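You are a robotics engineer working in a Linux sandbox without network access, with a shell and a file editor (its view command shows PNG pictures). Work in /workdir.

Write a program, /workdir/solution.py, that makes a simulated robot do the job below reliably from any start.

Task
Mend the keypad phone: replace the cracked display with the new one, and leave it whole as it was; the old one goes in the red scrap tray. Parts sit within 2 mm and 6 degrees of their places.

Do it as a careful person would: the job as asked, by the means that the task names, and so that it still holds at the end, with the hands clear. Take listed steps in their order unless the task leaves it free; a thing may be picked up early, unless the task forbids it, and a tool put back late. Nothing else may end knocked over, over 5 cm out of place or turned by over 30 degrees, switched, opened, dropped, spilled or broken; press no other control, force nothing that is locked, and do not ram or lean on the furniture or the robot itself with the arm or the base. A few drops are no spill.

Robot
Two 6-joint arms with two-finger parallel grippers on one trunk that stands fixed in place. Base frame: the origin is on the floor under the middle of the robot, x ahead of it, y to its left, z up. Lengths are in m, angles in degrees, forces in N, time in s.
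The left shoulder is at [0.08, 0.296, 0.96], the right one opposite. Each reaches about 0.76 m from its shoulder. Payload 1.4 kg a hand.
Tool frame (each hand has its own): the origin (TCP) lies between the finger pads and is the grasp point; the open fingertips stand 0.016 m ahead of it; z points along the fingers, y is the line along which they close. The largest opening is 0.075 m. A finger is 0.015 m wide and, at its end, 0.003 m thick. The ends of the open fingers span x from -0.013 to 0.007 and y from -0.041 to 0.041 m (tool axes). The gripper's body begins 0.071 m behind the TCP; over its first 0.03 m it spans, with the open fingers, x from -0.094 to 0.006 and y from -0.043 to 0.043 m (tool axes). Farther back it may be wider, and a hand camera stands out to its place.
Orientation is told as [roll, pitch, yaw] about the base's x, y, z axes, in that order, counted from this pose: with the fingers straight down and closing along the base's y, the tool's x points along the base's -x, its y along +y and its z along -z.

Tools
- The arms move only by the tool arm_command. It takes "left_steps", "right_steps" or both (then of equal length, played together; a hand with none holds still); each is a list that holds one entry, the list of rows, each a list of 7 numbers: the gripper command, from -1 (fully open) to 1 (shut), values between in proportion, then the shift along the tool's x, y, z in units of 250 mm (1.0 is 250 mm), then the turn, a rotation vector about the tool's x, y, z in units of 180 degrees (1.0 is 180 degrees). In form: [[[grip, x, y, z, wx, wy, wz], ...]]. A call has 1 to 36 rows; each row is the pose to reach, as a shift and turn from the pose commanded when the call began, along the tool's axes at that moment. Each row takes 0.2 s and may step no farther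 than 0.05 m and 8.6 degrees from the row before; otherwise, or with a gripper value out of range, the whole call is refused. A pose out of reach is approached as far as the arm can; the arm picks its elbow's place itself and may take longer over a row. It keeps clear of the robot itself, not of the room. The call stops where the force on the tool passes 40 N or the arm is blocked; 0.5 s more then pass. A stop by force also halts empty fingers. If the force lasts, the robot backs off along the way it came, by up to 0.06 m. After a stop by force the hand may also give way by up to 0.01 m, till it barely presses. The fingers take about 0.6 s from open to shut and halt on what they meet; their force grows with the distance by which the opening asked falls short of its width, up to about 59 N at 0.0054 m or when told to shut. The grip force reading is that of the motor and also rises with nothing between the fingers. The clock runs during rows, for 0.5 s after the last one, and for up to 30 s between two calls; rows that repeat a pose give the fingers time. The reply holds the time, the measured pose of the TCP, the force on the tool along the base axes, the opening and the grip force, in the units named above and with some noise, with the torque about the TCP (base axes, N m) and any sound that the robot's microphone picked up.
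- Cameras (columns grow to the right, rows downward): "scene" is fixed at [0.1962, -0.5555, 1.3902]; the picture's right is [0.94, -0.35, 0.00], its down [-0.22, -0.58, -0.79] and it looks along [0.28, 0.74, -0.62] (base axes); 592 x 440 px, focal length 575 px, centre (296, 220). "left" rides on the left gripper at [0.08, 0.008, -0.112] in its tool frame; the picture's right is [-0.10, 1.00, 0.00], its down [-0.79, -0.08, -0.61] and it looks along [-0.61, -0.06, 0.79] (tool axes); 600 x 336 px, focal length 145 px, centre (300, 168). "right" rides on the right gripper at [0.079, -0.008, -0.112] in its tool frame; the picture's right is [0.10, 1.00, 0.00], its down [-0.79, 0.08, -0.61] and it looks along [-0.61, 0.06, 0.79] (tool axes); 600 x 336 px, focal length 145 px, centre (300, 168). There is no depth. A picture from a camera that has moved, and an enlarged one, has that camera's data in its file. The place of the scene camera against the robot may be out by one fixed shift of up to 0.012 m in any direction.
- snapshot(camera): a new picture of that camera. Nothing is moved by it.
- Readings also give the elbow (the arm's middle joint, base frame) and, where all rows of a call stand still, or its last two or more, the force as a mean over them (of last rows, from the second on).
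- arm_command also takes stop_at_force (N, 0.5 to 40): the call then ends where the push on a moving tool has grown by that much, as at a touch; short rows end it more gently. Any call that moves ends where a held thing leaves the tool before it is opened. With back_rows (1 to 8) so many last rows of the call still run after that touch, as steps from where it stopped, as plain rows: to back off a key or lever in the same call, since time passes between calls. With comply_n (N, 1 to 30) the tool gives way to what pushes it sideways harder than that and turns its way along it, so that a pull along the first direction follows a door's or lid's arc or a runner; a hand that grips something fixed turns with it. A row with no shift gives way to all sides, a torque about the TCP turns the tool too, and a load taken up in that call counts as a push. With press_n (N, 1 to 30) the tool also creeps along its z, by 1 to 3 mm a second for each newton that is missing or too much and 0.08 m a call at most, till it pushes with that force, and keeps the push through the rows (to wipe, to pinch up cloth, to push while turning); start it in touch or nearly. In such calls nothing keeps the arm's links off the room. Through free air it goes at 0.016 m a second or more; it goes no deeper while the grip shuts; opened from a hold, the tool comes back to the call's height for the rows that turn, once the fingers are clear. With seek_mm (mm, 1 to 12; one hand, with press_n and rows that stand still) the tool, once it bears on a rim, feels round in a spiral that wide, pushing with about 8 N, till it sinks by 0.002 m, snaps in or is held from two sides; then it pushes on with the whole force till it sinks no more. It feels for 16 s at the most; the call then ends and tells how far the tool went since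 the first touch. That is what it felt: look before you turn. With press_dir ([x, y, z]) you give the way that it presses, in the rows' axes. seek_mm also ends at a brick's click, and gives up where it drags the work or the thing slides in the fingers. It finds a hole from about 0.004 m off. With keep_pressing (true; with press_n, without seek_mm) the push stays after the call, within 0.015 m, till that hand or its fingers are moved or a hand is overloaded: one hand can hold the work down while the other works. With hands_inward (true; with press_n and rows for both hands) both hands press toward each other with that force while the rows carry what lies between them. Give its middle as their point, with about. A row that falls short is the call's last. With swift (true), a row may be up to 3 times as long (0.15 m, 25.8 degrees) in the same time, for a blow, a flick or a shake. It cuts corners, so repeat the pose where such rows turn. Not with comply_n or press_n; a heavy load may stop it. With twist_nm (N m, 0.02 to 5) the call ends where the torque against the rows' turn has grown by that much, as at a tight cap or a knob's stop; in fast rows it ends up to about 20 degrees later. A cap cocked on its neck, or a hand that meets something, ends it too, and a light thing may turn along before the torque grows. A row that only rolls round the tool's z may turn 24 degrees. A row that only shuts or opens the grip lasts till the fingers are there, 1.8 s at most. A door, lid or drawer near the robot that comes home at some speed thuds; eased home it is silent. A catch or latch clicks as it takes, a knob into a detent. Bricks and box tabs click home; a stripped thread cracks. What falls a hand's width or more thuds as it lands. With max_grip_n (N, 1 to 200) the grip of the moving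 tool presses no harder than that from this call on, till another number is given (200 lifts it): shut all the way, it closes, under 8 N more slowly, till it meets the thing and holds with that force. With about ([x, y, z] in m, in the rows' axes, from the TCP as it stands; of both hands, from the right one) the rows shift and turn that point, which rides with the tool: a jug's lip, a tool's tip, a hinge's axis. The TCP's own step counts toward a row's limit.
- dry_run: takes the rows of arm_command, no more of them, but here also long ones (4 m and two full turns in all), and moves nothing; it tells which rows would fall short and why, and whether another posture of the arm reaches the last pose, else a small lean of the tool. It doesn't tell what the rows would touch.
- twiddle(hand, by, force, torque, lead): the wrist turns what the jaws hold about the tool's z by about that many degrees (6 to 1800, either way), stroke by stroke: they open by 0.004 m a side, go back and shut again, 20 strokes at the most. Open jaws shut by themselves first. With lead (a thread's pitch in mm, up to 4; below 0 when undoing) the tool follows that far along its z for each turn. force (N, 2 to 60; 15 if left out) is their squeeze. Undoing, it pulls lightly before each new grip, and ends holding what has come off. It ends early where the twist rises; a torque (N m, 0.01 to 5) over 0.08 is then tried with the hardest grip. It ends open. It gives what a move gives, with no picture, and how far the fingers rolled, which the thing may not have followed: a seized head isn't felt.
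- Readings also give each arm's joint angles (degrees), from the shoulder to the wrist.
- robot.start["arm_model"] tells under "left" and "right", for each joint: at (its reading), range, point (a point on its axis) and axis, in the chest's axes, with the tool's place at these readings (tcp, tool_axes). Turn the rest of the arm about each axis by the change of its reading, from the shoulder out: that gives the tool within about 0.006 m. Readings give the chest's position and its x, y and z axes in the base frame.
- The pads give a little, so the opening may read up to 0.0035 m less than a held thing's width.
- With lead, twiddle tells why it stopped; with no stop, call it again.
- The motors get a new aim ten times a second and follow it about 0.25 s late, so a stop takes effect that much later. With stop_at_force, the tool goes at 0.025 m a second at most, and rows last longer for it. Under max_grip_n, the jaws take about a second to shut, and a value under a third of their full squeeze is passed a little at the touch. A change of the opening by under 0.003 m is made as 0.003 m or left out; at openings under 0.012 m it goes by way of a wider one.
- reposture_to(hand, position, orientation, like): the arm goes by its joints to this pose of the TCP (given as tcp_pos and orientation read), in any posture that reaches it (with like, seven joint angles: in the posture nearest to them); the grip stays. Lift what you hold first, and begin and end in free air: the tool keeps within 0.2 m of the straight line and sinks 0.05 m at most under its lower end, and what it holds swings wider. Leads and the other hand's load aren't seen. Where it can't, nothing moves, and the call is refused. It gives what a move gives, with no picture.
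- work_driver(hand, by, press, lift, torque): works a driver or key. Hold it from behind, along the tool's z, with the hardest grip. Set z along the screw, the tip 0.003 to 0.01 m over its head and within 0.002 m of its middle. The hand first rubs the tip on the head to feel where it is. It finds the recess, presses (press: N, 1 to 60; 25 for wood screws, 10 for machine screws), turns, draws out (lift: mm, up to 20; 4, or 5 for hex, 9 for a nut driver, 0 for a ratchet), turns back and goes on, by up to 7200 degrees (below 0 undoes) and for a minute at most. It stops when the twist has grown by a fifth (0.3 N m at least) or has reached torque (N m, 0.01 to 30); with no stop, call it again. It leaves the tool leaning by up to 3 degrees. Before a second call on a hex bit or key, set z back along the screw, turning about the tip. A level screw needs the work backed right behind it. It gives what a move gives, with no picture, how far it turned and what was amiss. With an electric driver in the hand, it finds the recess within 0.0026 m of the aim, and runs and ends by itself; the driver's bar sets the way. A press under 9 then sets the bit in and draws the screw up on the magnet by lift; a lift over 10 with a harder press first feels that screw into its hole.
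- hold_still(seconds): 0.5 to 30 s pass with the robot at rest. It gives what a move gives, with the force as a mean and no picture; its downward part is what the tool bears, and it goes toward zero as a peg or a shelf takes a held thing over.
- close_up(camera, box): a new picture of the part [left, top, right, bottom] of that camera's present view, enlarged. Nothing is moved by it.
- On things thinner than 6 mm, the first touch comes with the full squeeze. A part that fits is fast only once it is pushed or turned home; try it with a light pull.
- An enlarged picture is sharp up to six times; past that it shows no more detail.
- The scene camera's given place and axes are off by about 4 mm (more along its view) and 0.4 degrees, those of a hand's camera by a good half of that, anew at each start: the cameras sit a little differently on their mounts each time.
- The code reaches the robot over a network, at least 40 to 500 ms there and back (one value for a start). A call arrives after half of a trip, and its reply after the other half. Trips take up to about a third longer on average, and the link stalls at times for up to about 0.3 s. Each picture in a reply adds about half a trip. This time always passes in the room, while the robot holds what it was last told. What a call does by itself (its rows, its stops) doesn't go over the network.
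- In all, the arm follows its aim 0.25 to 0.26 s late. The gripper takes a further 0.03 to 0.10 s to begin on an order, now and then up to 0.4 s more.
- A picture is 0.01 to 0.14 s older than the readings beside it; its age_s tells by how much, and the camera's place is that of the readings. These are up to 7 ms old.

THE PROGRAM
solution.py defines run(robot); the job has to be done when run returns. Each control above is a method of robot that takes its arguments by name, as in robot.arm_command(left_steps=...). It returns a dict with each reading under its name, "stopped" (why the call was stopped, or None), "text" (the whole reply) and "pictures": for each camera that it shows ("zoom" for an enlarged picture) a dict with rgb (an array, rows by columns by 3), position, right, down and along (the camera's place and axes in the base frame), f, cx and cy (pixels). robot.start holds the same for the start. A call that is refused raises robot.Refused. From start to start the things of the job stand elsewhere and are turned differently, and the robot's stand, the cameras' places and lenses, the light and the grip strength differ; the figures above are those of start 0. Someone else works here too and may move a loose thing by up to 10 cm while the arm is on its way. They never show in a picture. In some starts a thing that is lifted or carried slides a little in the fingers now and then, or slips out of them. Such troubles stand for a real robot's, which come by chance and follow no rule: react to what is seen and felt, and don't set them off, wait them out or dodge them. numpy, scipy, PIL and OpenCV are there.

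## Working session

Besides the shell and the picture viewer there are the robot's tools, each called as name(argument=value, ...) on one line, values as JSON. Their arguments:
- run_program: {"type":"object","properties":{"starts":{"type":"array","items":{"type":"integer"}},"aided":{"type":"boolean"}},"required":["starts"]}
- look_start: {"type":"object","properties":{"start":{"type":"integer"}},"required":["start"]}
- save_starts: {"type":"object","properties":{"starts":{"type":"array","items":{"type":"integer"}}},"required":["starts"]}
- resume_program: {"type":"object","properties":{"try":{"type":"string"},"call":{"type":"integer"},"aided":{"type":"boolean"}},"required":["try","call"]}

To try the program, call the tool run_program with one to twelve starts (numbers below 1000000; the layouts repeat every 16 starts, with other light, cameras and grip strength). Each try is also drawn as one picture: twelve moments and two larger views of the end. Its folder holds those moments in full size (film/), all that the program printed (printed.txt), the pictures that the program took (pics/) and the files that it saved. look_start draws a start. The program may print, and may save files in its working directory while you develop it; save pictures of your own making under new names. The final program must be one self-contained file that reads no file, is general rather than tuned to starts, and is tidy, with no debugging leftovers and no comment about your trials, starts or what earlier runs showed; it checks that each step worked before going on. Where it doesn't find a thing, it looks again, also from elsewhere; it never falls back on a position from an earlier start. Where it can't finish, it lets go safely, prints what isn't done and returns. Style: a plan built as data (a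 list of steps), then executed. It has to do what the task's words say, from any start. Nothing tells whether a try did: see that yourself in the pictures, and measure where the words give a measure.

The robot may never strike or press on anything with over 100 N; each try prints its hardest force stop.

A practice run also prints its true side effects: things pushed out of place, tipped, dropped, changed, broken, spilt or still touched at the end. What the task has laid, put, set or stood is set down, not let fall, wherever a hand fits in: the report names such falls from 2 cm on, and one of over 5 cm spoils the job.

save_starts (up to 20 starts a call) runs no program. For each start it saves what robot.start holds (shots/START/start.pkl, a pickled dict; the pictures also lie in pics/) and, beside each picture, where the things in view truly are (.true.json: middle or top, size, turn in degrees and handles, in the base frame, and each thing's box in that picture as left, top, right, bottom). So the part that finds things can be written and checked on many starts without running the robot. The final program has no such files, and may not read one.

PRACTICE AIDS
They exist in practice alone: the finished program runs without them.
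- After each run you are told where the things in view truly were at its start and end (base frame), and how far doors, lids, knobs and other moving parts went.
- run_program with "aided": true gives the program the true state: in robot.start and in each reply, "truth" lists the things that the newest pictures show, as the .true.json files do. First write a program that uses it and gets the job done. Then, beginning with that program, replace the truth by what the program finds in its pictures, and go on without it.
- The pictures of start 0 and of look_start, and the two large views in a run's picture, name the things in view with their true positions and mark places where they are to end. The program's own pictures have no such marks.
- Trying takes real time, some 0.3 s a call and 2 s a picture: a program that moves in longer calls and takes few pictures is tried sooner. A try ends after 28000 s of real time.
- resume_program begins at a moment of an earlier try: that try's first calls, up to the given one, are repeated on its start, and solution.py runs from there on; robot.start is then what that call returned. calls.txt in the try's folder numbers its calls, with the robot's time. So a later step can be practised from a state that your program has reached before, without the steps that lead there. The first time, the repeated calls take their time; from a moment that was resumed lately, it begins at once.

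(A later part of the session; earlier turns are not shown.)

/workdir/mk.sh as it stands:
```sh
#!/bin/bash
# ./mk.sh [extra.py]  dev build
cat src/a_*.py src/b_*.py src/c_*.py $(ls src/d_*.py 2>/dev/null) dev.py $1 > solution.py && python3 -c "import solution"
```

```bash
cd /workdir && sed -n 272,535p src/d_job.py
```

```text
    def gaze_at(self, point, distance, aside=0):
        """Bring the camera to look at a point from the arm's side of it."""
        arm = self.arm
        out = point[:2] - arm.shoulder()
        turn = np.degrees(np.arctan2(out[1], out[0])) + aside
        for tilt in range(0, 50, 5):
            pose = hand_pose((0, 0, 0), turn, tilt)
            ray = (frame(turn=(0, 0, turn)) @ frame(turn=(0, -15 - tilt, 0)))[:3, 2]
            pose[:3, 3] += point + distance * ray - (pose @ arm.eye)[:3, 3]
            angles = arm.angles_for(pose)
            if angles is not None and angles[2] > 50:
                self.travel(pose, None if self.held else WIDE_OPEN)
                return True
        return False

    def snapshot(self):
        return Picture(self.robot.snapshot(camera=self.arm.side)['pictures'][self.arm.side])

    def take_bearings(self):
        """Calibrate the working arm's camera and place by a look at the jig."""
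        arm = self.arm
        for aside in (0, 30, -30):
            if self.gaze_at(np.array([0, -40 * (aside != 0), 30]), 230, aside):
                arm.calibrated = arm.calibrated or self.calibrate()
                picture = arm.look(1.2 * self.things['jig'].corners)
                if self.see_jig(picture, 30) and self.see_jig(picture) and arm.calibrated:
                    return
        raise Trouble('the hand camera could not make out the jig')

    def find_level(self, thing, box, ahead):
        """Look for a thing that lies level in a box of the table."""
        picture = self.arm.look(np.array([[x, y, 0] for x in box[:2] for y in box[2:]]), (1, 3))
        turn = 90 if thing.twofold else 180
        for rest in thing.rests:
            for pose in sightings(picture, self.arm.view(), thing.solids, rest, box,
                                  range(-turn, turn, 10), 'teal' if rest else 'table'):
                if not self.is_twin(thing, pose) and self.see_loose(thing, flat(*pose[:3, 3], ahead), 12, turn):
                    thing.askew = False
                    return True
        return False

    def find_askew(self, thing, around, ahead):
        """Look for a part that has come to rest near a point, on other things or toppled."""
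        view, others = self.arm.view(), self.scene(thing)
        square = np.array([[s, t, 0] for s in BOTH for t in BOTH])
        places = sorted(itertools.product((0, -44, 44), repeat=2), key=np.linalg.norm)
        places = [around + [x, y, 15] for x, y in places]
        pictures = [self.arm.look(place + 42 * square) for place in places]
        for slants, (place, picture) in itertools.product(SLANTS, zip(places, pictures)):
            for fit in strewn(picture, view, thing.solids, place, slants, others):
                pose = inv(view) @ fit.pose
                headroom = self.headroom(apply(pose, thing.surface()), thing).min()
                if fit.quality > .5: print('     strewn', F(twist(pose)), round(fit.quality, 2), fit.count, F(headroom))  #dev
                if fit.quality > .5: self.robot.note('fit', 'strewn ' + thing.name, fit, fit.pose, dict(self.state(), picture=pictures.index(picture) - 9))  #dev
                if fit.quality > .68 and fit.count > 35 and abs(headroom) < 6 and not self.is_twin(thing, pose):
                    if thing.twofold and np.cos(np.radians(heading(pose) - ahead)) < 0:
                        pose = pose @ flat(0, 0, 0, 180)
                    thing.pose, thing.askew = pose, True
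                    return True
        return False

    def is_twin(self, thing, pose):
        """Whether another part, which might be taken for this one, is known to be there."""
        return any(other is not thing and other.pose is not None and other.width and thing.width
                   and np.linalg.norm(gap(pose, other.pose)[:2]) < 12 for other in self.things.values())

    def search(self, thing, around, radius):
        """Look for a loose thing round a point, from several sides if need be."""
        before, thing.pose = thing.pose, None
        ahead = 0 if before is None else heading(before)
        around = np.r_[around[:2], 0]
        box = np.repeat(around[:2], 2) + radius * np.array([-1, 1, -1, 1])
        for aside, distance in ((0, 300), (40, 260), (-40, 260), (0, 380)):
            if self.gaze_at(around, distance, aside):
                self.see_jig(self.arm.look(self.things['jig'].corners))
                if (thing.askew and self.find_askew(thing, around, ahead)) or self.find_level(thing, box, ahead):
                    print('  found', thing.name, F(twist(thing.pose)), thing.askew)  #dev
                    self.lost = None
                    return
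        thing.pose = before
        raise Trouble('the %s was not found' % thing.name)

    def map_table(self):
        """Note which of the table round the jig is bare."""
        bare = False
        for x in (170, 0, -170):
            self.gaze_at(np.array([x, -70, 0]), 320)
            self.see_jig(self.arm.look(self.things['jig'].corners))
            picture = self.snapshot()
            image, points, pixels = from_above(picture, self.arm.view(), (-350, 350, -240, 60), 0, 3)
            image = cv2.GaussianBlur(image, (0, 0), .8)
            near = picture.holds(pixels) & (np.abs(points[..., :2] - [x, -70]).max(2) < 200)
            off = np.abs(image - np.median(image[near], axis=0))
            rough = cv2.morphologyEx(image, cv2.MORPH_GRADIENT, np.ones((3, 3)))
            plain = (near & (off[..., 0] < .7) & (np.hypot(off[..., 1], off[..., 2]) < .14)
                     & (rough < [.07, .035, .035]).all(2))
            _, labels, sizes, _ = cv2.connectedComponentsWithStats(plain.astype(np.uint8), connectivity=4)
            bare = bare | (plain & (sizes[labels, cv2.CC_STAT_AREA] > 800))
            self.robot.note('map', plain, bare, self.arm.view())  #dev
        self.blocked = points[cv2.dilate(bare.astype(np.uint8), np.ones((3, 3))) == 0][:, :2]

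    # ---- planning

    def grasps(self, thing, toppled):
        """The ways to hold a part that has toppled by some quarter turns: (arm, tool in its frame, cost)."""
        lying = frame(turn=(0, -90 * toppled, 0))
        extent = apply(inv(lying), thing.corners)
        low, high = extent.min(0), extent.max(0)
        lying = lying @ frame(((low[0] + high[0]) / 2 if toppled else 0, 0, low[2]))
        hold = max(thing.hold, high[2] - low[2] - 12)
        depth = high[2] - low[2] - hold
        for tilt in sorted(range(-35, 41, 5) if toppled else range(-25, 36, 5), key=abs):
            lean = np.radians(tilt)
            tips = np.array([np.tan(lean) * depth / 2, 0, hold + 5.5 * min(.57, abs(np.sin(lean)))])
            for arm in self.arms:
                for turn in (0, 180):
                    tool = lying @ flat(0, 0, 0, turn) @ hand_pose(tips, 0, tilt)
                    cost = abs(tilt) * (.5 if depth > 8 else 1) + 3 * (arm is not self.arm)
                    cost += 15 * sum(np.abs(gap(tool, other)[3:]).max() < 8 for other in thing.shunned)
                    yield arm, tool, cost

    def strain(self, arm, tool):
        """How ill an arm takes a pose and the way up from it; infinite if it cannot."""
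        hand, knuckles = apply(tool, HAND), apply(tool, KNUCKLES)
        low = hand[:, 2].min()
        if (hand @ [0, 1, -.5]).max() > BEHIND or low < 30:
            return np.inf
        for other in self.things.values():
            if other.pose is not None and other is not self.held:
                if other.touches(knuckles, 1) or (low < CLEAR and other.touches(hand, 15)):
                    return np.inf
        elbows = []
        for height in (CLEAR + 15 - min(low, (tool @ TIPS)[2, 3]), -10):
            angles = arm.angles_for(raised(tool, height))
            if angles is None or abs(angles[5]) > 112 or angles[2] < 32:
                return np.inf
            elbows.append(angles[2])
        return np.interp(min(elbows), (32, 42, 62), (20, 8, 0)) + 30 * (low < CLEAR)

    def crowding(self, thing, tool):
        """How ill the fingers fit in beside a part that lies on other things."""
        fingers = np.vstack([corners(finger_model(opening))
                             for opening in np.arange(thing.opening, thing.width, -3)])
        headroom = self.headroom(apply(thing.pose @ tool, fingers[fingers[:, 2] > -20]), thing).min()
        return 10 * max(0, .5 - headroom)

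    def grasps_at(self, thing, pose):
        """The ways in which a part can be held at a pose, the easiest first: (cost, arm, tool)."""
        ways = [(cost + self.strain(arm, pose @ tool), arm, tool)
                for arm, tool, cost in self.grasps(thing, quarters(pose))]
        if thing.askew and pose is thing.pose:
            ways = [(cost + self.crowding(thing, tool), arm, tool) for cost, arm, tool in ways if cost < np.inf]
        return sorted((way for way in ways if way[0] < np.inf), key=lambda way: way[0])

    def easiest(self, ways, pose):
        """The one of these ways that is the easiest if it has to do at another pose as well."""
        best = (np.inf, None, None)
        for cost, arm, tool in ways:
            if cost < best[0]:
                best = min(best, (cost + self.strain(arm, pose @ tool), arm, tool), key=lambda way: way[0])
        return best

    def ways_to_carry(self, thing):
        if thing is self.held:
            return [(0, self.arm, inv(self.grasp))]
        return self.grasps_at(thing, thing.pose)

    def choose_sides(self, thing):
        """Have a display taken by its other pair of sides if that is much easier."""
        costs = {}
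        for _ in range(2):
            ways = self.grasps_at(thing, thing.pose) if abs(thing.pose[2, 1]) < .7 else []
            costs[thing.turned] = ways[0][0] if ways else np.inf
            thing.turn()
        print('  sides', costs)  #dev
        if thing.turned != (costs[True] + DETOUR / 2 < costs[False]):
            thing.turn()

    def direct(self, thing, goal):
        """Whether a part had best go to a pose without being put down on the way."""
        ways = self.ways_to_carry(thing)
        ends = max((end[0][0] for end in (ways, self.grasps_at(thing, goal)) if end), default=0)
        return self.easiest(ways, goal)[0] < ends + DETOUR

    def place_in_tray(self, thing):
        """The middle of the tray's floor, turned to suit the arms."""
        def cost(place):
            afresh = [way[0] + 2 * DETOUR for way in self.grasps_at(thing, place)]
            return min([self.easiest(ways, place)[0]] + afresh)

        ways = self.ways_to_carry(thing)
        return min((self.things['tray'].pose @ flat(0, 0, 4, yaw) for yaw in range(0, 180, 30)), key=cost)

    def is_free(self, thing, spot, margin):
        """Whether there is room at a spot of the table for a part and the fingers."""
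        taken = [other.footprint(other.pose) for other in self.things.values()
                 if other is not thing and other.pose is not None]
        taken += [self.things[name].footprint(kept) for name, kept in self.spots.items()
                  if name != thing.name]
        box = thing.footprint(spot)
        if any(overlap(box, other, margin) for other in taken):
            return False
        return ((self.blocked > box[::2]) & (self.blocked < box[1::2])).all(1).sum() < 12

    def spot_for(self, thing, goal=None, pitches=(0,)):
        """A spot kept for a part, easy to reach from where it is and, if given, from its goal."""
        ways = self.ways_to_carry(thing)
        spot = self.spots.get(thing.name)
        if spot is not None and self.is_free(thing, spot, 0) and self.easiest(ways, spot)[1]:
            return spot
        near = (thing.pose if goal is None else (thing.pose + goal) / 2)[:2, 3]
        step, yaws = (10, [0]) if goal is None else (20, [0, 45, -45, 90])
        if thing.askew:
            step, yaws = 30, [0, 45, -45, 90, -90, 135, -135, 180]
        points = itertools.product(range(-280, 281, step), range(-160, 1, step), yaws)
        points, best = sorted(points, key=lambda point: np.linalg.norm(point[:2] - near)), (np.inf, None)
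        for tipped in map(thing.tipped, pitches):
            legs = [[way for way in ways if (tipped @ way[2])[2, 2] < -.75]]
            legs += [] if goal is None else [self.grasps_at(thing, goal)]
            floor = sum(leg[0][0] if leg else np.inf for leg in legs)
            for x, y, yaw in points:
                spot, cost = flat(x, y, 0, yaw), np.linalg.norm((x, y) - near) / 25
                if cost + floor < best[0] and self.is_free(thing, spot, 6):
                    cost += sum(self.easiest(leg[:12], spot @ tipped)[0] for leg in legs)
                    if cost < best[0]:
                        best = (cost, spot @ tipped)
        if best[1] is None:
            raise Trouble('there is no room to put the %s down' % thing.name)
        self.spots[thing.name] = best[1]
        print('  spot', thing.name, self.easiest(ways, best[1])[1].side, F(twist(best[1])), F(best[0]))  #dev
        return best[1]

    # ---- moving

    def travel(self, goal, opening=None):
        """Go to a pose, clear of everything on the bench."""
        arm = self.arm
        points = np.vstack([HAND, TIPS[:3, 3] if self.held is None else apply(self.grasp, self.held.corners)])

        def cleared(pose):
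            return raised(pose, max(0, CLEAR - apply(pose, points)[:, 2].min()))

        here = arm.tool()
        way = [cleared(here), cleared(goal), goal]
        for pose, last, pace in zip(way, [here] + way, (15, 30, 15)):
            if np.abs(gap(last, pose)).max() > 3:
                self.checked(arm.move(pose, pace))
            if opening is not None:
                arm.opening = opening

    def checked(self, stopped):
        thing = self.held
        if thing is not None and self.arm.width < thing.width - 4.5:
            thing.pose, thing.askew = self.arm.tool() @ self.grasp, True
            self.held, self.lost = None, thing
            raise Trouble('the %s slipped out of the fingers' % thing.name)
        if stopped:
            raise Trouble('the arm was stopped')

    def come_down(self, goal, look, limits, stay=True):
        """Lower the hand to a pose till its fingertips are seen to be there. Tells if they got near."""
        arm, trim = self.arm, np.zeros(3)
        for attempt in range(7):
```

```bash
cd /workdir && cat src/c_arm.py src/b_models.py
```

```text
# ---------------------------------------------------------------- the arms

JOINTS = [0, 1, 3, 4, 5, 6]                       # the readings that belong to real joints
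DOWN = np.diag([-1., 1., -1., 1.])                # the tool with its fingers straight down
TIPS = frame((1.5, 0, 16))                        # the middle of the fingertips in the tool frame
HAND = np.array([[-94, y, -71] for y in (-43, -14, 14, 43)] + [[95, 0, -112]])    # its outermost points
KNUCKLES = np.array([[x, y, z] for x, z in ((-30, -12), (-45, -28), (-62, -45))
                     for y in range(-50, 51, 25)])                    # the backs of the fingers
WIDE_OPEN = 75.
LAGS = np.array([[-.3, -1.05, -.5, -.45, -.4, -.25],    # what friction keeps from each joint after
                 [-.17, -.9, -.5, -.17, -.27, -.2],     # a long and a short move back,
                 [.17, .8, .15, .17, .27, .2],          # and a short and a long move forth
                 [.23, .85, .3, .4, .4, .25]])


def hand_pose(tips, turn=0, tilt=0):
    """The tool with its fingertips at a point, turned about the vertical and leaning back."""
    return frame(tips, (0, 0, turn)) @ DOWN @ frame(turn=(0, -tilt, 0)) @ inv(TIPS)


def read_pose(reply, side):
    pose = frame(np.array(reply[side + '_tcp_pos']) * 1000)
    pose[:3, :3] = Rotation.from_euler('xyz', reply[side + '_orientation'], degrees=True).as_matrix()
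    return pose @ DOWN


def steps_between(a, b):
    """The way from pose a to pose b in steps that a row may take."""
    span = twist(inv(a) @ b)
    count = int(max(np.linalg.norm(span[:3]) / 45, np.linalg.norm(span[3:]) / 8)) + 1
    return [a @ frame(span[:3] * k / count, span[3:] * k / count) for k in range(1, count + 1)]


class Chain:
    """An arm's kinematics in the robot's base frame."""

    def __init__(self, start, side):
        model = start['arm_model'][side]
        chest = np.array([0, 0, start['chest position'][2]])
        self.at, self.limits = np.array(model['at'])[JOINTS], np.array(model['range'])[JOINTS]
        self.points = (np.array(model['point'])[JOINTS] + chest) * 1000
        self.axes = np.array(model['axis'])[JOINTS]
        self.axes /= np.linalg.norm(self.axes, axis=1)[:, None]
        self.tool = frame((np.array(model['tcp']) + chest) * 1000)
        self.tool[:3, :3] = Rotation.from_matrix(np.array(model['tool_axes']).T).as_matrix()

    def motion(self, angles):
        """The tool's pose, and how it changes with each joint."""
        turns = Rotation.from_rotvec(self.axes * (angles - self.at)[:, None], degrees=True)
        link, axes, points = np.eye(4), [], []
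        for axis, point, turn in zip(self.axes, self.points, turns.as_matrix()):
            axes.append(link[:3, :3] @ axis)
            points.append(apply(link, point))
            link[:3, :3] = link[:3, :3] @ turn
            link[:3, 3] = points[-1] - link[:3, :3] @ point
        pose = link @ self.tool
        return pose, np.c_[np.radians(np.cross(axes, pose[:3, 3] - points)), axes].T

    def pose(self, angles):
        return self.motion(angles)[0]

    def solve(self, goal, angles):
        """The joint angles nearest to those given that reach a pose, and whether they do."""
        angles, scale = np.array(angles, float), np.array([1, 1, 1, 3, 3, 3])
        for _ in range(30):
            pose, effect = self.motion(angles)
            miss, effect = gap(pose, goal) * scale, effect * scale[:, None]
            if np.abs(miss).max() < 1e-3:
                return angles, True
            move = np.linalg.solve(effect.T @ effect + 1e-3 * np.eye(6), effect.T @ miss)
            angles += move * min(1, 30 / np.abs(move).max())
        return angles, False


class Arm:
    """One arm, with a Kalman filter that learns from its camera where the hand truly is.

    The filter's state: six joint offsets, six backlashes, and the robot's place (x, y, z, yaw).
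    """

    def __init__(self, robot, side):
        self.robot, self.side = robot, side
        self.chain = Chain(robot.start, side)
        self.angles, self.slack = self.chain.at.copy(), np.zeros(6)
        self.state = np.r_[np.zeros(6), .15, np.zeros(9)]
        self.doubt = np.diag(np.r_[1, 2, 3, 3, 2, 2, np.full(6, .07), 15, 15, 10, 2] ** 2)
        self.take(robot.start)
        self.aim, self.opening = read_pose(robot.start, side), WIDE_OPEN
        self.lens = Picture(robot.start['pictures'][side])
        self.eye = inv(self.aim) @ self.lens.pose
        self.calibrated, self.sounds = False, ''

    def take(self, reply):
        """Take in a reply's readings."""
        self.width = reply[self.side + '_grip_width'] * 1000
        self.force = np.array(reply[self.side + '_force'])
        angles = np.array(reply[self.side + '_joint angles'])[JOINTS]
        pose, effect = self.chain.motion(angles)
        angles += np.linalg.solve(effect.T @ effect + np.eye(6),
                                  effect.T @ gap(pose, read_pose(reply, self.side)))
        change, self.angles = angles - self.angles, angles
        self.slack = np.clip(self.slack - change / .15, -1, 1)
        change = np.abs(change)
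        self.doubt[:6, :6] += np.diag(.04 ** 2 * np.minimum(1, change / .3) + .03 ** 2 * change)

    def base(self, state=None):
        return flat(*(self.state if state is None else state)[12:16])

    def shoulder(self):
        return apply(self.base(), self.chain.points[0])[:2]

    def tool(self, state=None):
        state = self.state if state is None else state
        return self.base(state) @ self.chain.pose(self.angles + state[:6] + state[6:12] * self.slack)

    def view(self):
        """The jig frame as the camera sees it."""
        return inv(self.tool() @ self.eye)

    def correct(self, fit, place, loose=False):
        """Learn from the fit of a thing at a place; a loose thing's place is corrected with it."""
        def placed(state):
            return place @ flat(state[16], state[17], 0, state[18])

        def miss(state):
            return twist(inv(self.tool(state) @ self.eye @ fit.pose) @ placed(state))

        state = before = np.r_[self.state, 0, 0, 0]
        doubt = np.diag(np.r_[np.zeros(16), np.full(3, 1e4 * loose)])
        doubt[:16, :16] = self.doubt
        noise = np.linalg.inv(fit.certainty) + .05 ** 2 * np.eye(6)
        for _ in range(3):
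            error = miss(state)
            effect = np.array([(miss(state + d) - error) / .01 for d in .01 * np.eye(19)]).T
            gain = doubt @ effect.T @ np.linalg.inv(effect @ doubt @ effect.T + noise)
            state = before - gain @ (error + effect @ (before - state))
        self.state, self.doubt = state[:16], (doubt - gain @ effect @ doubt)[:16, :16]
        return placed(state)

    def angles_for(self, goal):
        """The readings at which the tool truly has this pose, or None if it is out of reach."""
        goal = inv(self.base()) @ goal
        out = goal[:2, 3] - self.chain.points[0, :2]
        sense = np.sign(self.chain.axes[0, 2])
        swing = sense * np.degrees(np.arctan2(out[1], out[0]))
        roll = (swing - sense * heading(goal @ DOWN) + 180) % 360 - 180
        angles, solved = self.chain.solve(goal, [swing, 50, 75, 50, 90, roll])
        angles[5] = (angles[5] + 180) % 360 - 180
        angles -= self.state[:6]
        low, high = self.chain.limits.T
        if solved and (angles > low + 2).all() and (angles < high - 2).all() and angles[2] > 26:
            backlash = self.state[6:12]
            change = angles - backlash * self.slack - self.angles
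            return angles - backlash * np.clip(self.slack - change / .05, -1, 1)
        return None

    def look(self, points, zoom=(2.4, 6)):
        """A close-up round these points of the jig frame."""
        size = self.lens.size
        pixels = self.lens.project(apply(self.view(), points))
        half = size / 2 / np.clip((size / (np.ptp(pixels, axis=0) + 10)).min(), *zoom)
        middle = np.clip((pixels.min(0) + pixels.max(0)) / 2, half, size - half)
        box = [int(round(value)) for value in np.r_[middle - half, middle + half]]
        return Picture(self.robot.close_up(camera=self.side, box=box)['pictures']['zoom'])

    def send(self, aims, **options):
        """Play poses of the base frame as rows. Gives the reason if the robot stopped them."""
        aims = [step for a, b in zip([self.aim] + aims, aims) for step in steps_between(a, b)]
        for first in range(0, len(aims), 36):
            moves = [twist(inv(self.aim) @ aim) for aim in aims[first:first + 36]]
            rows = [np.r_[1 - 2 * self.opening / WIDE_OPEN, move[:3] / 250, move[3:] / 180].tolist()
                    for move in moves]
            reply = self.robot.arm_command(**{self.side + '_steps': [rows]}, **options)
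            before, aimed = self.angles, self.chain.solve(self.aim, self.angles)[0]  #dev
            self.take(reply)
            self.aim = aims[first + len(rows) - 1]
            self.robot.note('send', self.side, before, aimed, self.angles, self.chain.solve(self.aim, self.angles)[0], len(rows), options, self.width, self.force)  #dev
            self.sounds += str(reply.get('heard', ''))
            if reply['stopped']:
                self.aim = read_pose(reply, self.side)
                print('    stopped:', reply['stopped'][:110])  #dev
                return reply['stopped']
        return None

    def move(self, goal, pace=30., **options):
        """Go straight to a pose at `pace` mm a row, making up for each joint's friction."""
        angles = self.angles_for(goal)
        if angles is None:
            raise Trouble('a pose is out of reach')
        aimed = self.chain.solve(self.aim, self.angles)[0]
        change = angles - self.angles
        moving = np.abs(change) > .06
        lag = [np.interp(part, (-1, -.06, .06, 1), lags) for part, lags in zip(change, LAGS.T)]
        lag = np.where(moving, lag, aimed - self.angles)
        first, last = self.angles + lag, self.angles + lag + change * moving
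        if np.abs(change).max() > 8:
            first = aimed
        ends = [self.chain.pose(first), self.chain.pose(last)]
        count = max(np.linalg.norm(gap(*ends)[:3]) / pace, np.abs(change).max() / 6)
        shares = np.linspace(0, 1, int(np.ceil(max(1.25 * count, 2))) + 1)
        aims = []
        for share in shares - .035 * np.sin(2 * np.pi * shares):
            aims.append(self.chain.pose(first + share * (last - first)))
            aims[-1][2, 3] = (1 - share) * ends[0][2, 3] + share * ends[1][2, 3]
        return self.send(aims, **options)

    def settle(self):
        """Drop the push that a press or a stop has left on, and know the aim anew."""
        pose = self.chain.pose(self.angles + LAGS.mean(0))
        orientation = Rotation.from_matrix((pose @ DOWN)[:3, :3]).as_euler('xyz', degrees=True)
        self.take(self.robot.reposture_to(hand=self.side, position=(pose[:3, 3] / 1000).tolist(),
                                          orientation=orientation.tolist(),
                                          like=np.insert(self.angles, 2, 0).tolist()))
        self.aim = pose

    def ease(self, share):
        """Take back a share of the downward push, so that the hand neither sinks on nor jumps."""
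        push = max(0, gap(self.aim, self.chain.pose(self.angles))[2])
        self.send([raised(self.aim, push * share * k / 4) for k in range(1, 5)])

    def press(self, force, rows, **options):
        """Push straight down; the force builds up while the rows last."""
        down = (self.aim[:3, :3].T @ [0, 0, -1]).tolist()
        self.send([self.aim] * rows, press_n=force, press_dir=down, **options)
        print('    press', force, rows, F(self.force), self.sounds)  #dev
        self.settle()

    def grip(self, opening, rows=4, **options):
        self.opening = opening
        return self.send([self.aim] * rows, **options)


# ---------------------------------------------------------------- the things

BOTH = (-1, 1)
TABLE = [Solid((-900, 900, -900, 900), -5, 0, 'table', edges='')]
BACKDROP = [([Solid((-5000, 5000, -5000, 5000), 1000, 1001, 'backdrop', edges='')], np.eye(4))]


def centred(x, y):
    return -x, x, -y, y


def jig_model():
    solids = [Solid(centred(88, 43), 0, 8, 'plate', [6] * 4, edges='t'),
              Solid((-30, 30, -41.5, -34), 8, 8.05, 'unknown', edges=''),
              Solid(centred(55, 16), 8, 20.6, 'unknown', edges='')]
    for s in BOTH:
        solids += [Solid((s * 28, s * 40, t * 27.6, t * 33.5), 8, 23.8, 'orange') for t in BOTH]
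        solids += [Solid((s * 67, s * 72.5, -13, 13), 8, 23.8, 'orange'),
                   Solid((s * 65.1, s * 67, -13, 13), 8, 23.8, 'unknown', edges='')]
    return solids


def body_model():
    solids = [Solid(centred(65, 26), 0, 8.4, 'black', [7] * 4),
              Solid(centred(60.2, 22.15), 8, 8.42, 'circuit', edges='t'),
              Solid((9.1, 48.2, -19.1, 19.1), 8.4, 10, 'ivory', edges='t'),
              Solid((-58.6, -51.6, -7.4, 7.4), 8.4, 12, 'plate', side='unknown', edges='t'),
              Solid((48.3, 49.6, -19.3, 19.3), 8.4, 11.5, 'black', top=(49.4, 49.6, -19.3, 19.3))]
    for s in BOTH:
        solids += [Solid((-43.35, -4.65, s * 16.85, s * 18), 8.4, 10.2, 'ivory',
                         top=(-43.35, -4.65, s * 17.25, s * 18)),
                   Solid((s * 19.35 - 24, s * 20.5 - 24, -16.85, 16.85), 8.4, 10.2, 'ivory',
                         top=(s * 19.75 - 24, s * 20.5 - 24, -16.85, 16.85)),
                   Solid((1.7, 48.3, s * 19.3, s * 20.6), 8.4, 11.5, 'black',
                         top=(1.7, 48.3, s * 20.4, s * 20.6))]
    return solids


def display_model():
    return [Solid(centred(19, 16.5), 0, 5, 'ivory'),
            Solid(centred(17.5, 15), 4.9, 5.02, 'glass', edges='t')]


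def retainer_model():
    solids = [Solid((22.2, 31.3, -10, 10), 0, 1.6, 'steel', edges='t')]
    for s in BOTH:
        solids += [Solid((-22.2, 22.2, s * 15.15, s * 19.7), 6, 7, 'steel', edges='t'),
                   Solid((s * 17.1, s * 22.2, -15.15, 15.15), 6, 7, 'steel', edges='t'),
                   Solid((-22.2, 22.2, s * 18.7, s * 19.7), 0, 6, 'unknown', edges=''),
                   Solid((s * 21.2, s * 22.2, -19.7, 19.7), 0, 6, 'unknown', edges='')]
    return solids


def keypad_model():
    solids = [Solid(centred(23, 19), 0, 1.6, 'grey'), Solid(centred(21, 17), 1.6, 9.2, 'black')]
    for row, x in enumerate(np.arange(-2, 3) * 8.34):
        for y, paint in zip((-11.15, 0, 11.15), ['white'] * 3 if row else ['green', 'white', 'red']):
            solids.append(Solid((x - 3.72, x + 3.72, y - 5.12, y + 5.12), 9.2, 9.22, paint, edges='t'))
    return solids


def cover_model():
    low, high = 7.6, 9.2
    solids = [Solid((-6.5, 2.8, -26, 26), low, high, 'blue', top=(-6.5, 2.8, -25, 25))]
    for s, end, radii in ((-1, -42.5, (0, 7, 7, 0)), (1, 47.3, (7, 0, 0, 7))):
        solids += [Solid((end + s * 2, s * 65, -26, 26), 0, low, 'blue', radii),
                   Solid((end, s * 65, -26, 26), low, high, 'blue', radii, (end, s * 64, -25, 25)),
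                   Solid((-44.5, 49.3, s * 24, s * 26), 0, low, 'blue')]
        for x0, x1, y in ((-42.5, -6.5, 15.5), (2.8, 47.3, 17.75)):
            solids.append(Solid((x0, x1, s * y, s * 26), low, high, 'blue', top=(x0, x1, s * y, s * 25)))
    return solids


def guard_model():
    return ([Solid(centred(4.5, 29.1), 11.6, 13.3, 'yellow'),
             Solid(centred(4.5, 29.1), 13.3, 13.6, 'yellow', top=centred(4.2, 28.8))]
            + [Solid((-4.5, 4.5, s * 26.3, s * 29.1), 0, 11.6, 'yellow') for s in BOTH])


def tray_model():
    solids = [Solid(centred(55, 45), 0, 4, 'red', edges='')]
    for s in BOTH:
        solids += [Solid((-54, 54, s * 45, s * 50), 0, 22, 'red', edges='tb'),
                   Solid((s * 55, s * 60, -44, 44), 0, 22, 'red', edges='tb')]
        solids += [Solid((s * 54, s * 60, t * 44, t * 50), 0, 22, 'unknown', edges='') for t in BOTH]
    return solids


def board_model():
    return [Solid(centred(45, 40), 0, 3, 'teal'), Solid(centred(16, 13.5), 3, 13, 'teal', edges='')]


def finger_model(opening):
    sections = [(16, -4, 7, 0, 2.75), (1.8, -16.9, 7, 0, 5.26),
                (-11.5, -24.4, 7.1, 0, 7.55), (-45, -44.5, 7.2, .3, 21.4)]
    solids = []
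    for s in BOTH:
        cuts = [(z, (x0, x1, s * (opening / 2 + y0), s * (opening / 2 + y1)))
                for z, x0, x1, y0, y1 in sections]
        solids += [Solid(box, z0, z1, 'finger', top=top, edges='tv')
                   for (z1, top), (z0, box) in zip(cuts, cuts[1:])]
    return solids
```

```bash
cd /workdir && cat src/a_vision.py; cat dev.py sm.sh tp.py
```

```text
"""Replace the cracked display of the keypad phone.

Lengths are in mm and angles in degrees. Poses are 4 x 4 matrices in the frame of the repair jig:
its origin is on the table under the middle of the phone, x points to the keypad and z up.
Things are located by fitting solid models to the colour borders in the hand cameras' pictures.
"""
import copy
import itertools

import cv2
import numpy as np
from scipy.spatial.transform import Rotation


class Trouble(Exception):
    """A step did not go as planned."""


# ---------------------------------------------------------------- geometry

def frame(shift=(0, 0, 0), turn=(0, 0, 0)):
    pose = np.eye(4)
    pose[:3, :3] = Rotation.from_rotvec(turn, degrees=True).as_matrix()
    pose[:3, 3] = shift
    return pose


def inv(pose):
    return np.linalg.inv(pose)


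def apply(pose, points):
    return points @ pose[:3, :3].T + pose[:3, 3]


def twist(pose):
    return np.r_[pose[:3, 3], Rotation.from_matrix(pose[:3, :3]).as_rotvec(degrees=True)]


def gap(a, b):
    """Shift and turn from pose a to pose b, along the axes that both are given in."""
    turn = Rotation.from_matrix(b[:3, :3] @ a[:3, :3].T).as_rotvec(degrees=True)
    return np.r_[b[:3, 3] - a[:3, 3], turn]


def raised(pose, height):
    return frame((0, 0, height)) @ pose


def heading(pose):
    return np.degrees(np.arctan2(pose[1, 0], pose[0, 0]))


def quarters(pose):
    """By how many quarter turns about its y a thing has toppled."""
    return round(np.arctan2(-pose[2, 0], pose[2, 2]) / (np.pi / 2))


def flat(x, y, z, yaw=0):
    return frame((x, y, z), (0, 0, yaw))


# ---------------------------------------------------------------- solid models

COLOURS = dict(  # red, green, blue, how far the log brightness may vary, and if unusual, the hue
    table=(150, 120, 85, .3), plate=(180, 185, 195, .25), plate_side=(115, 105, 100, .4),
    orange=(170, 80, 45, .25), orange_side=(105, 42, 18, .3), black=(42, 43, 45, .3),
    blue=(48, 68, 125, .35), yellow=(175, 130, 20, .35), white=(200, 202, 205, .25),
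    red=(180, 55, 48, .3), red_side=(135, 33, 28, .3), green=(60, 145, 80, .3),
    glass=(30, 34, 42, .5), teal=(10, 135, 180, .3), finger=(52, 51, 50, .3),
    circuit=(50, 90, 72, .4), ivory=(200, 202, 190, .25), steel=(135, 143, 155, .45),
    steel_side=(100, 92, 78, .5), grey=(150, 153, 157, .35), backdrop=(150, 145, 135, .3, .5),
    unknown=(110, 110, 110, 9))
PAINTS = list(COLOURS)


def shade(rgb):
    """Log brightness, and two log colour ratios that shadows hardly change."""
    r, g, b = np.moveaxis(np.log(np.asarray(rgb, np.float32) + 20), -1, 0)
    return np.stack([(r + g + b) / 3, r - g, b - g], -1)


SHADES = shade([COLOURS[name][:3] for name in PAINTS])
SPREADS = np.array([np.diag(np.r_[colour[3], np.resize(colour[4:] or .035, 2)]) ** 2 + np.outer(hue, hue)
                    for colour, hue in zip(COLOURS.values(), SHADES * [0, .25, .25])])


def outline(box, z, radii):
    (x0, x1), (y0, y1) = sorted(box[:2]), sorted(box[2:])
    points = []
    for k, (x, y, dx, dy) in enumerate([(x1, y1, -1, -1), (x0, y1, 1, -1),
                                        (x0, y0, 1, 1), (x1, y0, -1, 1)]):
        for a in np.radians(90 * k + np.linspace(0, 90, 5 if radii[k] else 1)):
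            points.append([x + radii[k] * (dx + np.cos(a)), y + radii[k] * (dy + np.sin(a)), z])
    return np.array(points)


class Solid:
    """A block over the box (x0, x1, y0, y1) that may taper to another box at its top.

    `edges` names those that are looked for: t(op), b(ottom) and v(ertical).
    """

    def __init__(self, box, z0, z1, paint, radii=(0, 0, 0, 0), top=None, side=None, edges='tbv'):
        low, high = outline(box, z0, radii), outline(top or box, z1, radii)
        normals = np.cross(np.roll(low, -1, 0) - low, high - low)
        normals /= np.linalg.norm(normals, axis=1)[:, None]
        self.planes = np.vstack([[0, 0, 1, -z1], [0, 0, -1, z0],
                                 np.c_[normals, -(normals * low).sum(1)]])
        ends = dict(t=(high, np.roll(high, -1, 0)), b=(low, np.roll(low, -1, 0)), v=(low, high))
        self.edges = np.concatenate([np.zeros((0, 2, 3))] + [np.stack(ends[k], 1) for k in edges])
        side = side or (paint + '_side' if paint + '_side' in COLOURS else paint)
        self.paints = np.array([PAINTS.index(paint)] + [PAINTS.index(side)] * (len(low) + 1))
        self.corners = np.vstack([low, high])

    def moved(self, pose):
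        other = copy.copy(self)
        other.corners, other.edges = apply(pose, self.corners), apply(pose, self.edges)
        other.planes = self.planes @ inv(pose)
        return other


def corners(solids):
    return np.vstack([solid.corners for solid in solids])


def cast(scene, rays):
    """Depth and paint where the rays meet a scene of (solids, pose in the camera) pairs."""
    depth = np.full(len(rays), np.inf)
    paint = np.full(len(rays), PAINTS.index('unknown'))
    for solids, pose in scene:
        origin, ways = inv(pose)[:3, 3], rays @ pose[:3, :3]
        for solid in solids:
            seen = apply(pose, solid.corners)
            near = np.arange(len(rays))
            if seen[:, 2].min() > 1:
                span = seen[:, :2] / seen[:, 2:]
                near = near[((rays[:, :2] >= span.min(0)) & (rays[:, :2] <= span.max(0))).all(1)]
            slope = ways[near] @ solid.planes[:, :3].T + 1e-12
            reach = -(solid.planes[:, :3] @ origin + solid.planes[:, 3]) / slope
            entries = np.where(slope < 0, reach, -np.inf)
            entry, leave = entries.max(1), np.where(slope > 0, reach, np.inf).min(1)
            hit = (entry <= leave) & (entry > 0) & (entry < depth[near])
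            depth[near[hit]] = entry[hit]
            paint[near[hit]] = solid.paints[entries.argmax(1)[hit]]
    return depth, paint


# ---------------------------------------------------------------- seeing

class Picture:
    def __init__(self, data):
        self.rgb = data['rgb']  #dev
        self.smooth = cv2.GaussianBlur(data['rgb'].astype(np.float32), (0, 0), .7)
        self.size = np.array(self.smooth.shape[1::-1])
        self.focal, self.centre = data['f'], np.array([data['cx'], data['cy']]) - .5
        self.pose = frame(np.array(data['position']) * 1000)
        axes = np.array([data['right'], data['down'], data['along']]).T
        self.pose[:3, :3] = Rotation.from_matrix(axes).as_matrix()

    def project(self, points):
        return self.centre + self.focal * points[..., :2] / np.maximum(points[..., 2:], 10)

    def rays(self, pixels):
        return np.c_[(pixels - self.centre) / self.focal, np.ones(len(pixels))]

    def holds(self, pixels):
        return ((pixels > 3) & (pixels < self.size - 4)).all(-1)

    def sample(self, pixels):
        pixels = pixels.astype(np.float32)
        return cv2.remap(self.smooth, pixels[..., 0], pixels[..., 1], cv2.INTER_LINEAR,
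                         borderMode=cv2.BORDER_REPLICATE)


class Borders:
    """Points on a model's edges at which a change of colour should show in the picture."""

    def __init__(self, picture, solids, pose, others, spacing=5):
        self.picture = picture
        edges = np.concatenate([solid.edges for solid in solids])
        ends = picture.project(apply(pose, edges))
        counts = np.minimum(np.linalg.norm(ends[:, 1] - ends[:, 0], axis=1) / spacing + .5, 150)
        counts = counts.astype(int)
        edges = np.repeat(edges, counts, axis=0)
        shares = np.concatenate([(np.arange(n) + .5) / max(n, 1) for n in counts])
        self.ways = edges[:, 1] - edges[:, 0]
        self.points = edges[:, 0] + self.ways * shares[:, None]
        pixels, normals = self.in_picture(pose)
        beside = pixels + np.array([-2, -.05, .05, 2])[:, None, None] * normals
        depth, paint = cast([(solids, pose)] + others, picture.rays(beside.reshape(-1, 2)))
        depth, paint = depth.reshape(4, -1), paint.reshape(4, -1)
        step = SHADES[paint[3]] - SHADES[paint[0]]
        metric = np.linalg.inv(SPREADS[paint[0]] + SPREADS[paint[3]])
        own_depth = apply(pose, self.points)[:, 2]
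        keep = (picture.holds(pixels) & (own_depth > 20) & (depth[1:3].min(0) > own_depth - .4)
                & (paint[0] == paint[1]) & (paint[2] == paint[3])
                & (paint != PAINTS.index('unknown')).all(0)
                & (np.einsum('ni,nij,nj->n', step, metric, step) > 2))
        self.points, self.ways = self.points[keep], self.ways[keep]
        self.step, self.metric = step[keep], metric[keep]
        self.weights = np.einsum('nij,nj->ni', self.metric, self.step)

    def in_picture(self, pose):
        pixels = self.picture.project(apply(pose, self.points))
        along = self.picture.project(apply(pose, self.points + 1e-4 * self.ways)) - pixels
        along /= np.linalg.norm(along, axis=1)[:, None] + 1e-12
        return pixels, np.c_[-along[:, 1], along[:, 0]]

    def match(self, pose, reach):
        """For each point the nearest such change within reach: place, normal and strength."""
        pixels, normals = self.in_picture(pose)
        offsets = np.arange(-reach - 2, reach + 2.01, .5)
        lines = pixels[:, None] + offsets[:, None] * normals[:, None]
        along = (normals[:, ::-1] * [1, -1])[:, None]
        profile = sum(self.picture.sample(lines + k * along) for k in (-1.5, 0, 1.5)) / 3
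        offsets = offsets[4:-4]
        slope = np.linalg.norm(profile[:, 5:-3] - profile[:, 3:-5], axis=2)
        step = shade(profile[:, 8:]) - shade(profile[:, :-8])
        size = (self.weights * self.step).sum(1)[:, None]
        share = np.maximum(np.einsum('ntc,nc->nt', step, self.weights) / size, 0)
        likeness = share * np.sqrt(size / (((step @ self.metric) * step).sum(2) + 1e-6))
        peak = np.zeros_like(slope)
        peak[:, 1:-1] = (slope[:, 1:-1] >= slope[:, :-2]) & (slope[:, 1:-1] > slope[:, 2:])
        score = (peak * np.minimum(share / .4, 1 + .1 * np.minimum(share, 1))
                 * np.clip((likeness - .3) / .4, 0, 1) * np.minimum(slope / 5, 1))
        best = np.clip((score * np.exp(-.5 * (offsets / reach) ** 2)).argmax(1), 1, len(offsets) - 2)
        rows = np.arange(len(best))
        a, b, c = (slope[rows, best + k] for k in (-1, 0, 1))
        found = offsets[best] + .25 * np.clip((a - c) / np.minimum(a - 2 * b + c, -1e-6), -1, 1)
        strength = np.minimum(score[rows, best], 1)
        return pixels + found[:, None] * normals, normals, strength * (strength > .2)


class Fit:
    """A model's pose in the camera, refined from a guess that is good to about `leeway`.

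    `quality` is the share of the expected borders that the picture bears out.
    """

    def __init__(self, picture, solids, guess, others, leeway, reaches=(8, 5, 3, 2, 2)):
        self.pose, self.quality, self.count = guess, 0., 0
        prior = self.certainty = np.diag(np.array(leeway, float) ** -2)
        for reach in reaches:
            borders = Borders(picture, solids, self.pose, others)
            if len(borders.points) < 15:
                self.quality = 0.
                return
            goals, normals, strength = borders.match(self.pose, reach)
            for _ in range(4):
                seen = apply(self.pose, borders.points)
                miss = ((goals - picture.project(seen)) * normals).sum(1)
                push = np.c_[normals, -(normals * seen[:, :2]).sum(1) / seen[:, 2]]
                push = push * (picture.focal / seen[:, 2:]) @ self.pose[:3, :3]
                effect = np.c_[push, np.radians(np.cross(borders.points, push))]
                weight = strength / (1 + (3 * miss / reach) ** 2) ** 2 / 4
                self.certainty = effect.T @ (effect * weight[:, None]) + prior
                move = np.linalg.solve(self.certainty, effect.T @ (weight * miss)
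                                       + prior @ twist(inv(self.pose) @ guess))
                self.pose = self.pose @ frame(move[:3], move[3:])
            borne_out = (strength > 0) & (np.abs(miss) < 1.2)
            self.quality, self.count = borne_out.mean(), borne_out.sum()
            self.points, self.good = borders.points, borne_out  #dev


HUE_FIRST = np.float32([1, 6, 6])


def align(picture, solids, guess, others, span, turn=0):
    """The shift and turn of a guessed pose in its own plane that suits the picture best."""
    borders = Borders(picture, solids, guess, others, spacing=9)
    if len(borders.points) < 8:
        return guess
    blur = max(2, span / 12 * picture.focal / guess[2, 3] / 1.5)
    image = cv2.GaussianBlur(shade(picture.smooth), (0, 0), blur) * HUE_FIRST
    slopes = np.dstack([cv2.Sobel(image, -1, 1, 0), cv2.Sobel(image, -1, 0, 1)]) / 8
    slopes /= np.linalg.norm(slopes, axis=2, keepdims=True) + .08 / blur
    colour = borders.weights / HUE_FIRST
    colour /= np.linalg.norm(colour, axis=1)[:, None]
    x, y = np.meshgrid(*[np.linspace(-span, span, 25)] * 2)
    shifts = np.c_[x.ravel(), y.ravel(), np.zeros(x.size)]
    best = (-1, guess)
    for yaw in np.linspace(-turn, turn, 2 * int(np.ceil(turn / 2.5)) + 1):
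        pose = guess @ flat(0, 0, 0, yaw)
        normals = borders.in_picture(pose)[1]
        wanted = np.c_[normals[:, :1] * colour, normals[:, 1:] * colour].astype(np.float32)
        points = apply(pose, borders.points) + (shifts @ guess[:3, :3].T)[:, None]
        pixels = np.round(picture.project(points)).astype(int)
        inside = picture.holds(pixels)
        pixels[~inside] = 0
        agreement = np.einsum('snc,nc->sn', slopes[pixels[..., 1], pixels[..., 0]], wanted)
        scores = (np.maximum(agreement, 0) ** 2 * inside).mean(1)
        if scores.max() > best[0]:
            best = (scores.max(), guess @ flat(*shifts[scores.argmax()], yaw))
    return best[1]


def from_above(picture, view, box, height, grain):
    """The level plane at that height as a map of shades, its points, and their pixels."""
    x, y = np.meshgrid(np.arange(box[0], box[1], grain), np.arange(box[2], box[3], grain))
    points = np.dstack([x, y, np.full(x.shape, height)])
    pixels = picture.project(apply(view, points))
    return shade(picture.sample(pixels)), points, pixels


def sightings(picture, view, solids, foot, box, yaws, ground='table', count=3, grain=2.):
    """The upright poses in a box of the table at which the picture looks most like a model."""
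    def softened(shades):
        return cv2.GaussianBlur(np.float32(shades * [1, 3, 3]), (0, 0), 1)

    extent = corners(solids)
    top, radius = extent[:, 2].max(), np.linalg.norm(extent[:, :2], axis=1).max() + 6
    slant = inv(view)[:3, 3] - [np.mean(box[:2]), np.mean(box[2:]), foot]
    shear = np.eye(4)
    shear[:2, 2:] = np.outer(slant[:2] / slant[2], [-1, top])
    steps = np.arange(-int(radius / grain), int(radius / grain) + 1) * grain
    wider = np.array(box) + [-radius, radius, -radius, radius]
    image, points, _ = from_above(picture, view, wider, foot + top, grain)
    tint = image - SHADES[PAINTS.index('table')]
    bare = (np.abs(tint) < [.6, .2, .2]).all(2)
    image = softened(image - (np.median(tint[bare], axis=0) if bare.mean() > .1 else 0))
    found, far = [], frame((0, 0, 5000), (180, 0, 0))
    floor = [Solid(centred(900, 900), -5, 0, ground, edges='')]
    for yaw in yaws:
        seen = [solid.moved(shear @ flat(0, 0, 0, yaw)) for solid in solids]
        size = np.abs(corners(seen)[:, :2]).max(0) + 3
        x, y = np.meshgrid(steps[np.abs(steps) <= size[0]], steps[np.abs(steps) <= size[1]])
        rays = np.c_[x.ravel() / 5000, -y.ravel() / 5000, np.ones(x.size)]
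        pattern = softened(SHADES[cast([(seen + floor, far)], rays)[1].reshape(x.shape)])
        contrast = ((pattern - SHADES[PAINTS.index(ground)] * [1, 3, 3]) ** 2).sum()
        scores = 1 - cv2.matchTemplate(image, pattern, cv2.TM_SQDIFF) / contrast
        scores = np.float32(scores)
        for _ in range(count):
            row, column = np.unravel_index(scores.argmax(), scores.shape)
            place = points[row + x.shape[0] // 2, column + x.shape[1] // 2]
            found.append((scores[row, column], flat(place[0], place[1], foot, yaw)))
            cv2.circle(scores, (int(column), int(row)), int(radius / grain / 2), -1, -1)
    chosen = []
    for score, pose in sorted(found, key=lambda entry: -entry[0]):
        apart = all(np.linalg.norm(gap(pose, other)[:2]) > radius / 2 for other in chosen)
        if score > .2 and apart and len(chosen) < count:
            chosen.append(pose)
            print('     sighting', round(float(score), 2), np.round(pose[:2, 3]), round(heading(pose)))  #dev
    return chosen


def strewn(picture, view, solids, around, slants, others):
    """The best fits of a model near a point, from starts at these slants and heights."""
    leeway, fits, bare = (10, 10, 10, 20, 20, 20), [], others[:1]
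    middle = frame(-(corners(solids).min(0) + corners(solids).max(0)) / 2)
    for (pitch, roll, height), yaw in itertools.product(slants, range(0, 360, 30)):
        slant = frame(turn=(roll, pitch, 0)) @ middle
        start = align(picture, [solid.moved(slant) for solid in solids],
                      view @ flat(*around[:2], height, yaw), bare, 24, 15)
        fits.append(Fit(picture, solids, start @ slant, bare, leeway, (12, 8, 4)))
    fits = [Fit(picture, solids, fit.pose, others, leeway, (8, 5, 3, 2, 2))
            for fit in sorted(fits, key=lambda fit: -fit.quality * fit.count)[:8]]
    return sorted(fits, key=lambda fit: -fit.quality * fit.count)


import pickle, time
np.set_printoptions(suppress=True, linewidth=200, precision=2)
class Log:
    def __init__(s, robot): s.r = robot; s.start = robot.start; s.log = []; s.Refused = robot.Refused; s.last = robot.start; s.n = 0
    def __getattr__(s, n):
        f = getattr(s.r, n)
        def g(**kw):
            r = f(**kw); s.log.append((n, kw, r)); s.n += 1
            if 'clock' in r: s.last = r
            return r
        return g
    def note(s, *x): s.log.append(('note', tuple(dict(vars(v)) if isinstance(v, Fit) else copy.deepcopy(v) for v in x), None))
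    def save(s): pickle.dump((s.start, s.log), open('log.pkl', 'wb'))
def F(v): return ' '.join(f'{x:5.1f}' for x in np.atleast_1d(v))

import builtins
_lines = []
def print(*a):
    line = ' '.join(str(x) for x in a); _lines.append(line)
    if line.startswith(('TROUBLE', 'Not', 'finish', 'Done')): builtins.print(line)
def _save(s):
    open('dev.txt', 'w').write('\n'.join(_lines) + '\n')
    for n, kw, r in s.log:
        for p in (r or {}).get('pictures', {}).values():
            if isinstance(p.get('rgb'), np.ndarray): p.pop('rgb')
    pickle.dump((s.start, s.log), open('log.pkl', 'wb'))
Log.save = _save
#!/bin/bash
# sm.sh RUN : compact dev log without try/at lines
grep -v "^     try\|^     at\|sighting" runs/$1/dev.txt | sed 's/  */ /g' | cut -c1-100
from solution import *
import solution,pickle,json,glob,sys
from builtins import print
class R:
    def __init__(s,st): s.start=st
def bench_for(n):
    st=pickle.load(open(f'shots/{n}/start.pkl','rb'))
    th={}
    for f in glob.glob(f'shots/{n}/pics/*.true.json'):
        for t in json.load(open(f))['things']: th[t['name']]=t
    c=np.array(th['keypad phone body']['centre'])*1000
    J=flat(c[0],c[1],740,-90)
    b=Bench(R(st))
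    for a in b.arms: a.state[12:16]=np.r_[inv(J)[:3,3],heading(inv(J))]
    def P(name,z):
        t=th[name];return inv(J)@flat(t['centre'][0]*1000,t['centre'][1]*1000,740+z,t['yaw'])
    b.things['tray'].pose=flat(300,20,0)
    if 'new display' not in th: return None,c
    b.things['new display'].pose=P('new display',13);b.things['board'].pose=P('display rest board',0)
    return b,c
if __name__=='__main__':
  import time
  for n in range(16):
    b,c=bench_for(n);solution._lines.clear();t0=time.time()
    x,y=np.meshgrid(np.arange(-350,350,3),np.arange(-240,60,3));P=np.c_[x.ravel(),y.ravel()];b.blocked=P[(P[:,1]<-204)|(P[:,1]>52)]
    b.map_table=lambda:None
    try: b.make_room()
    except Trouble as e: print('FAIL',e)
    print(n,c[:2],round(time.time()-t0),' | '.join(' '.join(l.split()[1:]).replace('.0 ',' ').replace(' display','').replace(' guard','').replace('left','L').replace('right','R') for l in solution._lines))
```

```bash
cd /workdir && ./mk.sh && timeout 500 python3 tp.py
```

```text
0 [500. 135.] 12 cracked L 100 -100 0 0 0 45 7.7 | cover L -10 -100 0 0 0 0 4.0 | bottom L -110 -130 0 0 0 0 8.3 | keypad L -160 -110 0 0 0 0 8.6 | top L -240 0 0 0 0 0 7.5 | retainer L -230 -120 0 0 0 0 9.5
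1 [400.  85.] 3 cracked L 140 -20 0 0 0 -45 4.6 | cover L 60 -110 0 0 0 0 5.0 | bottom L 160 -110 0 0 0 0 6.1 | keypad L -120 0 0 0 0 0 5.8 | top L -170 0 0 0 0 0 4.7 | retainer L -150 -90 0 0 0 0 6.2
2 [400.  85.] 3 cracked L 140 -20 0 0 0 -45 4.7 | cover L 0 -100 0 0 0 0 4.0 | bottom L 100 -110 0 0 0 0 4.8 | keypad L -120 0 0 0 0 0 5.8 | top L -170 0 0 0 0 0 4.7 | retainer L -230 0 0 0 0 0 8.2
3 [400.  35.] 2 cover L 0 -100 0 0 0 0 4.0 | bottom R 120 0 0 0 0 0 5.7 | keypad L 100 -90 0 0 0 0 4.7 | top L -120 0 0 0 0 0 2.7 | retainer L -180 0 0 0 0 0 6.2
4 [500.  35.] 9 cracked L 80 -120 0 0 0 -45 18.7 | cover L -40 -100 0 0 0 0 24.3 | bottom R 120 0 0 0 0 0 20.1 | keypad L 150 -140 0 0 0 0 33.3 | top L -140 -100 0 0 0 0 5.3 | retainer L -200 -90 0 0 0 0 17.9
5 [450. -15.] 2 cover R 0 -100 0 0 0 0 15.8 | bottom R 120 0 0 0 0 0 5.7 | keypad R 100 -90 0 0 0 0 11.2 | top L -120 0 0 0 0 0 6.0 | retainer L -110 -90 0 0 0 0 15.1
6 [500. 135.] 12 cracked L 100 -100 0 0 0 45 7.7 | cover L -160 0 0 0 0 0 6.4 | bottom L 10 -100 0 0 0 0 4.4 | keypad L -200 -80 0 0 0 0 9.6 | top L -260 0 0 0 0 0 8.3 | retainer L -210 -160 0 0 0 0 9.8
7 [400.  35.] 2 cover L 0 -100 0 0 0 0 4.0 | bottom R 120 0 0 0 0 0 5.7 | keypad L 100 -90 0 0 0 0 4.7 | top L -120 0 0 0 0 0 2.7 | retainer L -110 -90 0 0 0 0 5.0
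8 [450.  85.] 6 cracked L 140 -80 0 0 0 -45 6.6 | cover L 30 -100 0 0 0 0 4.2 | bottom L -120 0 0 0 0 0 11.0 | keypad L 130 -160 0 0 0 0 8.3 | top L -170 0 0 0 0 0 4.7 | retainer L -200 -90 0 0 0 0 7.9
9 [400.  35.] 2 cover L 0 -100 0 0 0 0 4.0 | bottom R 120 0 0 0 0 0 5.7 | keypad L 100 -90 0 0 0 0 4.8 | top L -120 0 0 0 0 0 2.7 | retainer L -110 -90 0 0 0 0 5.0
10 [500. 135.] 11 cracked L 100 -100 0 0 0 45 7.7 | cover L -160 0 0 0 0 0 6.4 | bottom L 10 -100 0 0 0 0 4.4 | keypad L -200 -80 0 0 0 0 9.6 | top L -40 -100 0 0 0 0 4.0 | retainer L -210 -160 0 0 0 0 9.8
11 [450.  35.] 6 cracked L 100 -100 0 0 0 -45 8.4 | cover L -10 -100 0 0 0 0 8.3 | bottom R 120 0 0 0 0 0 11.2 | keypad L -120 0 0 0 0 0 15.8 | top L -170 0 0 0 0 0 4.7 | retainer L -230 0 0 0 0 0 9.0
12 [550. 135.] 19 cracked L 180 -160 0 0 0 -45 30.9 | cover L 0 -100 0 0 0 0 10.0 | bottom L -120 -10 0 0 0 0 18.0 | keypad L -100 -100 0 0 0 0 14.7 | top L -150 -110 0 0 0 0 9.1 | retainer L -210 -100 0 0 0 0 12.9
13 [450. -65.] 2 cover R 0 -100 0 0 0 0 7.0 | bottom R 120 0 0 0 0 0 5.7 | keypad R 100 -90 0 0 0 0 7.7 | top L -100 -100 0 0 0 0 13.4 | retainer R 180 0 0 0 0 0 14.5
14 [400.  85.] 3 cracked L 140 -20 0 0 0 -45 4.6 | cover L 0 -100 0 0 0 0 4.0 | bottom L 100 -110 0 0 0 0 4.8 | keypad L -120 0 0 0 0 0 5.8 | top L -250 0 0 0 0 0 7.9 | retainer L 160 -110 0 0 0 0 8.6
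15 [450. -15.] 2 cover R 20 -100 0 0 0 0 15.9 | bottom R 120 0 0 0 0 0 5.7 | keypad R 120 -90 0 0 0 0 11.7 | top L -210 0 0 0 0 0 9.6 | retainer L -130 0 0 0 0 0 14.4
```

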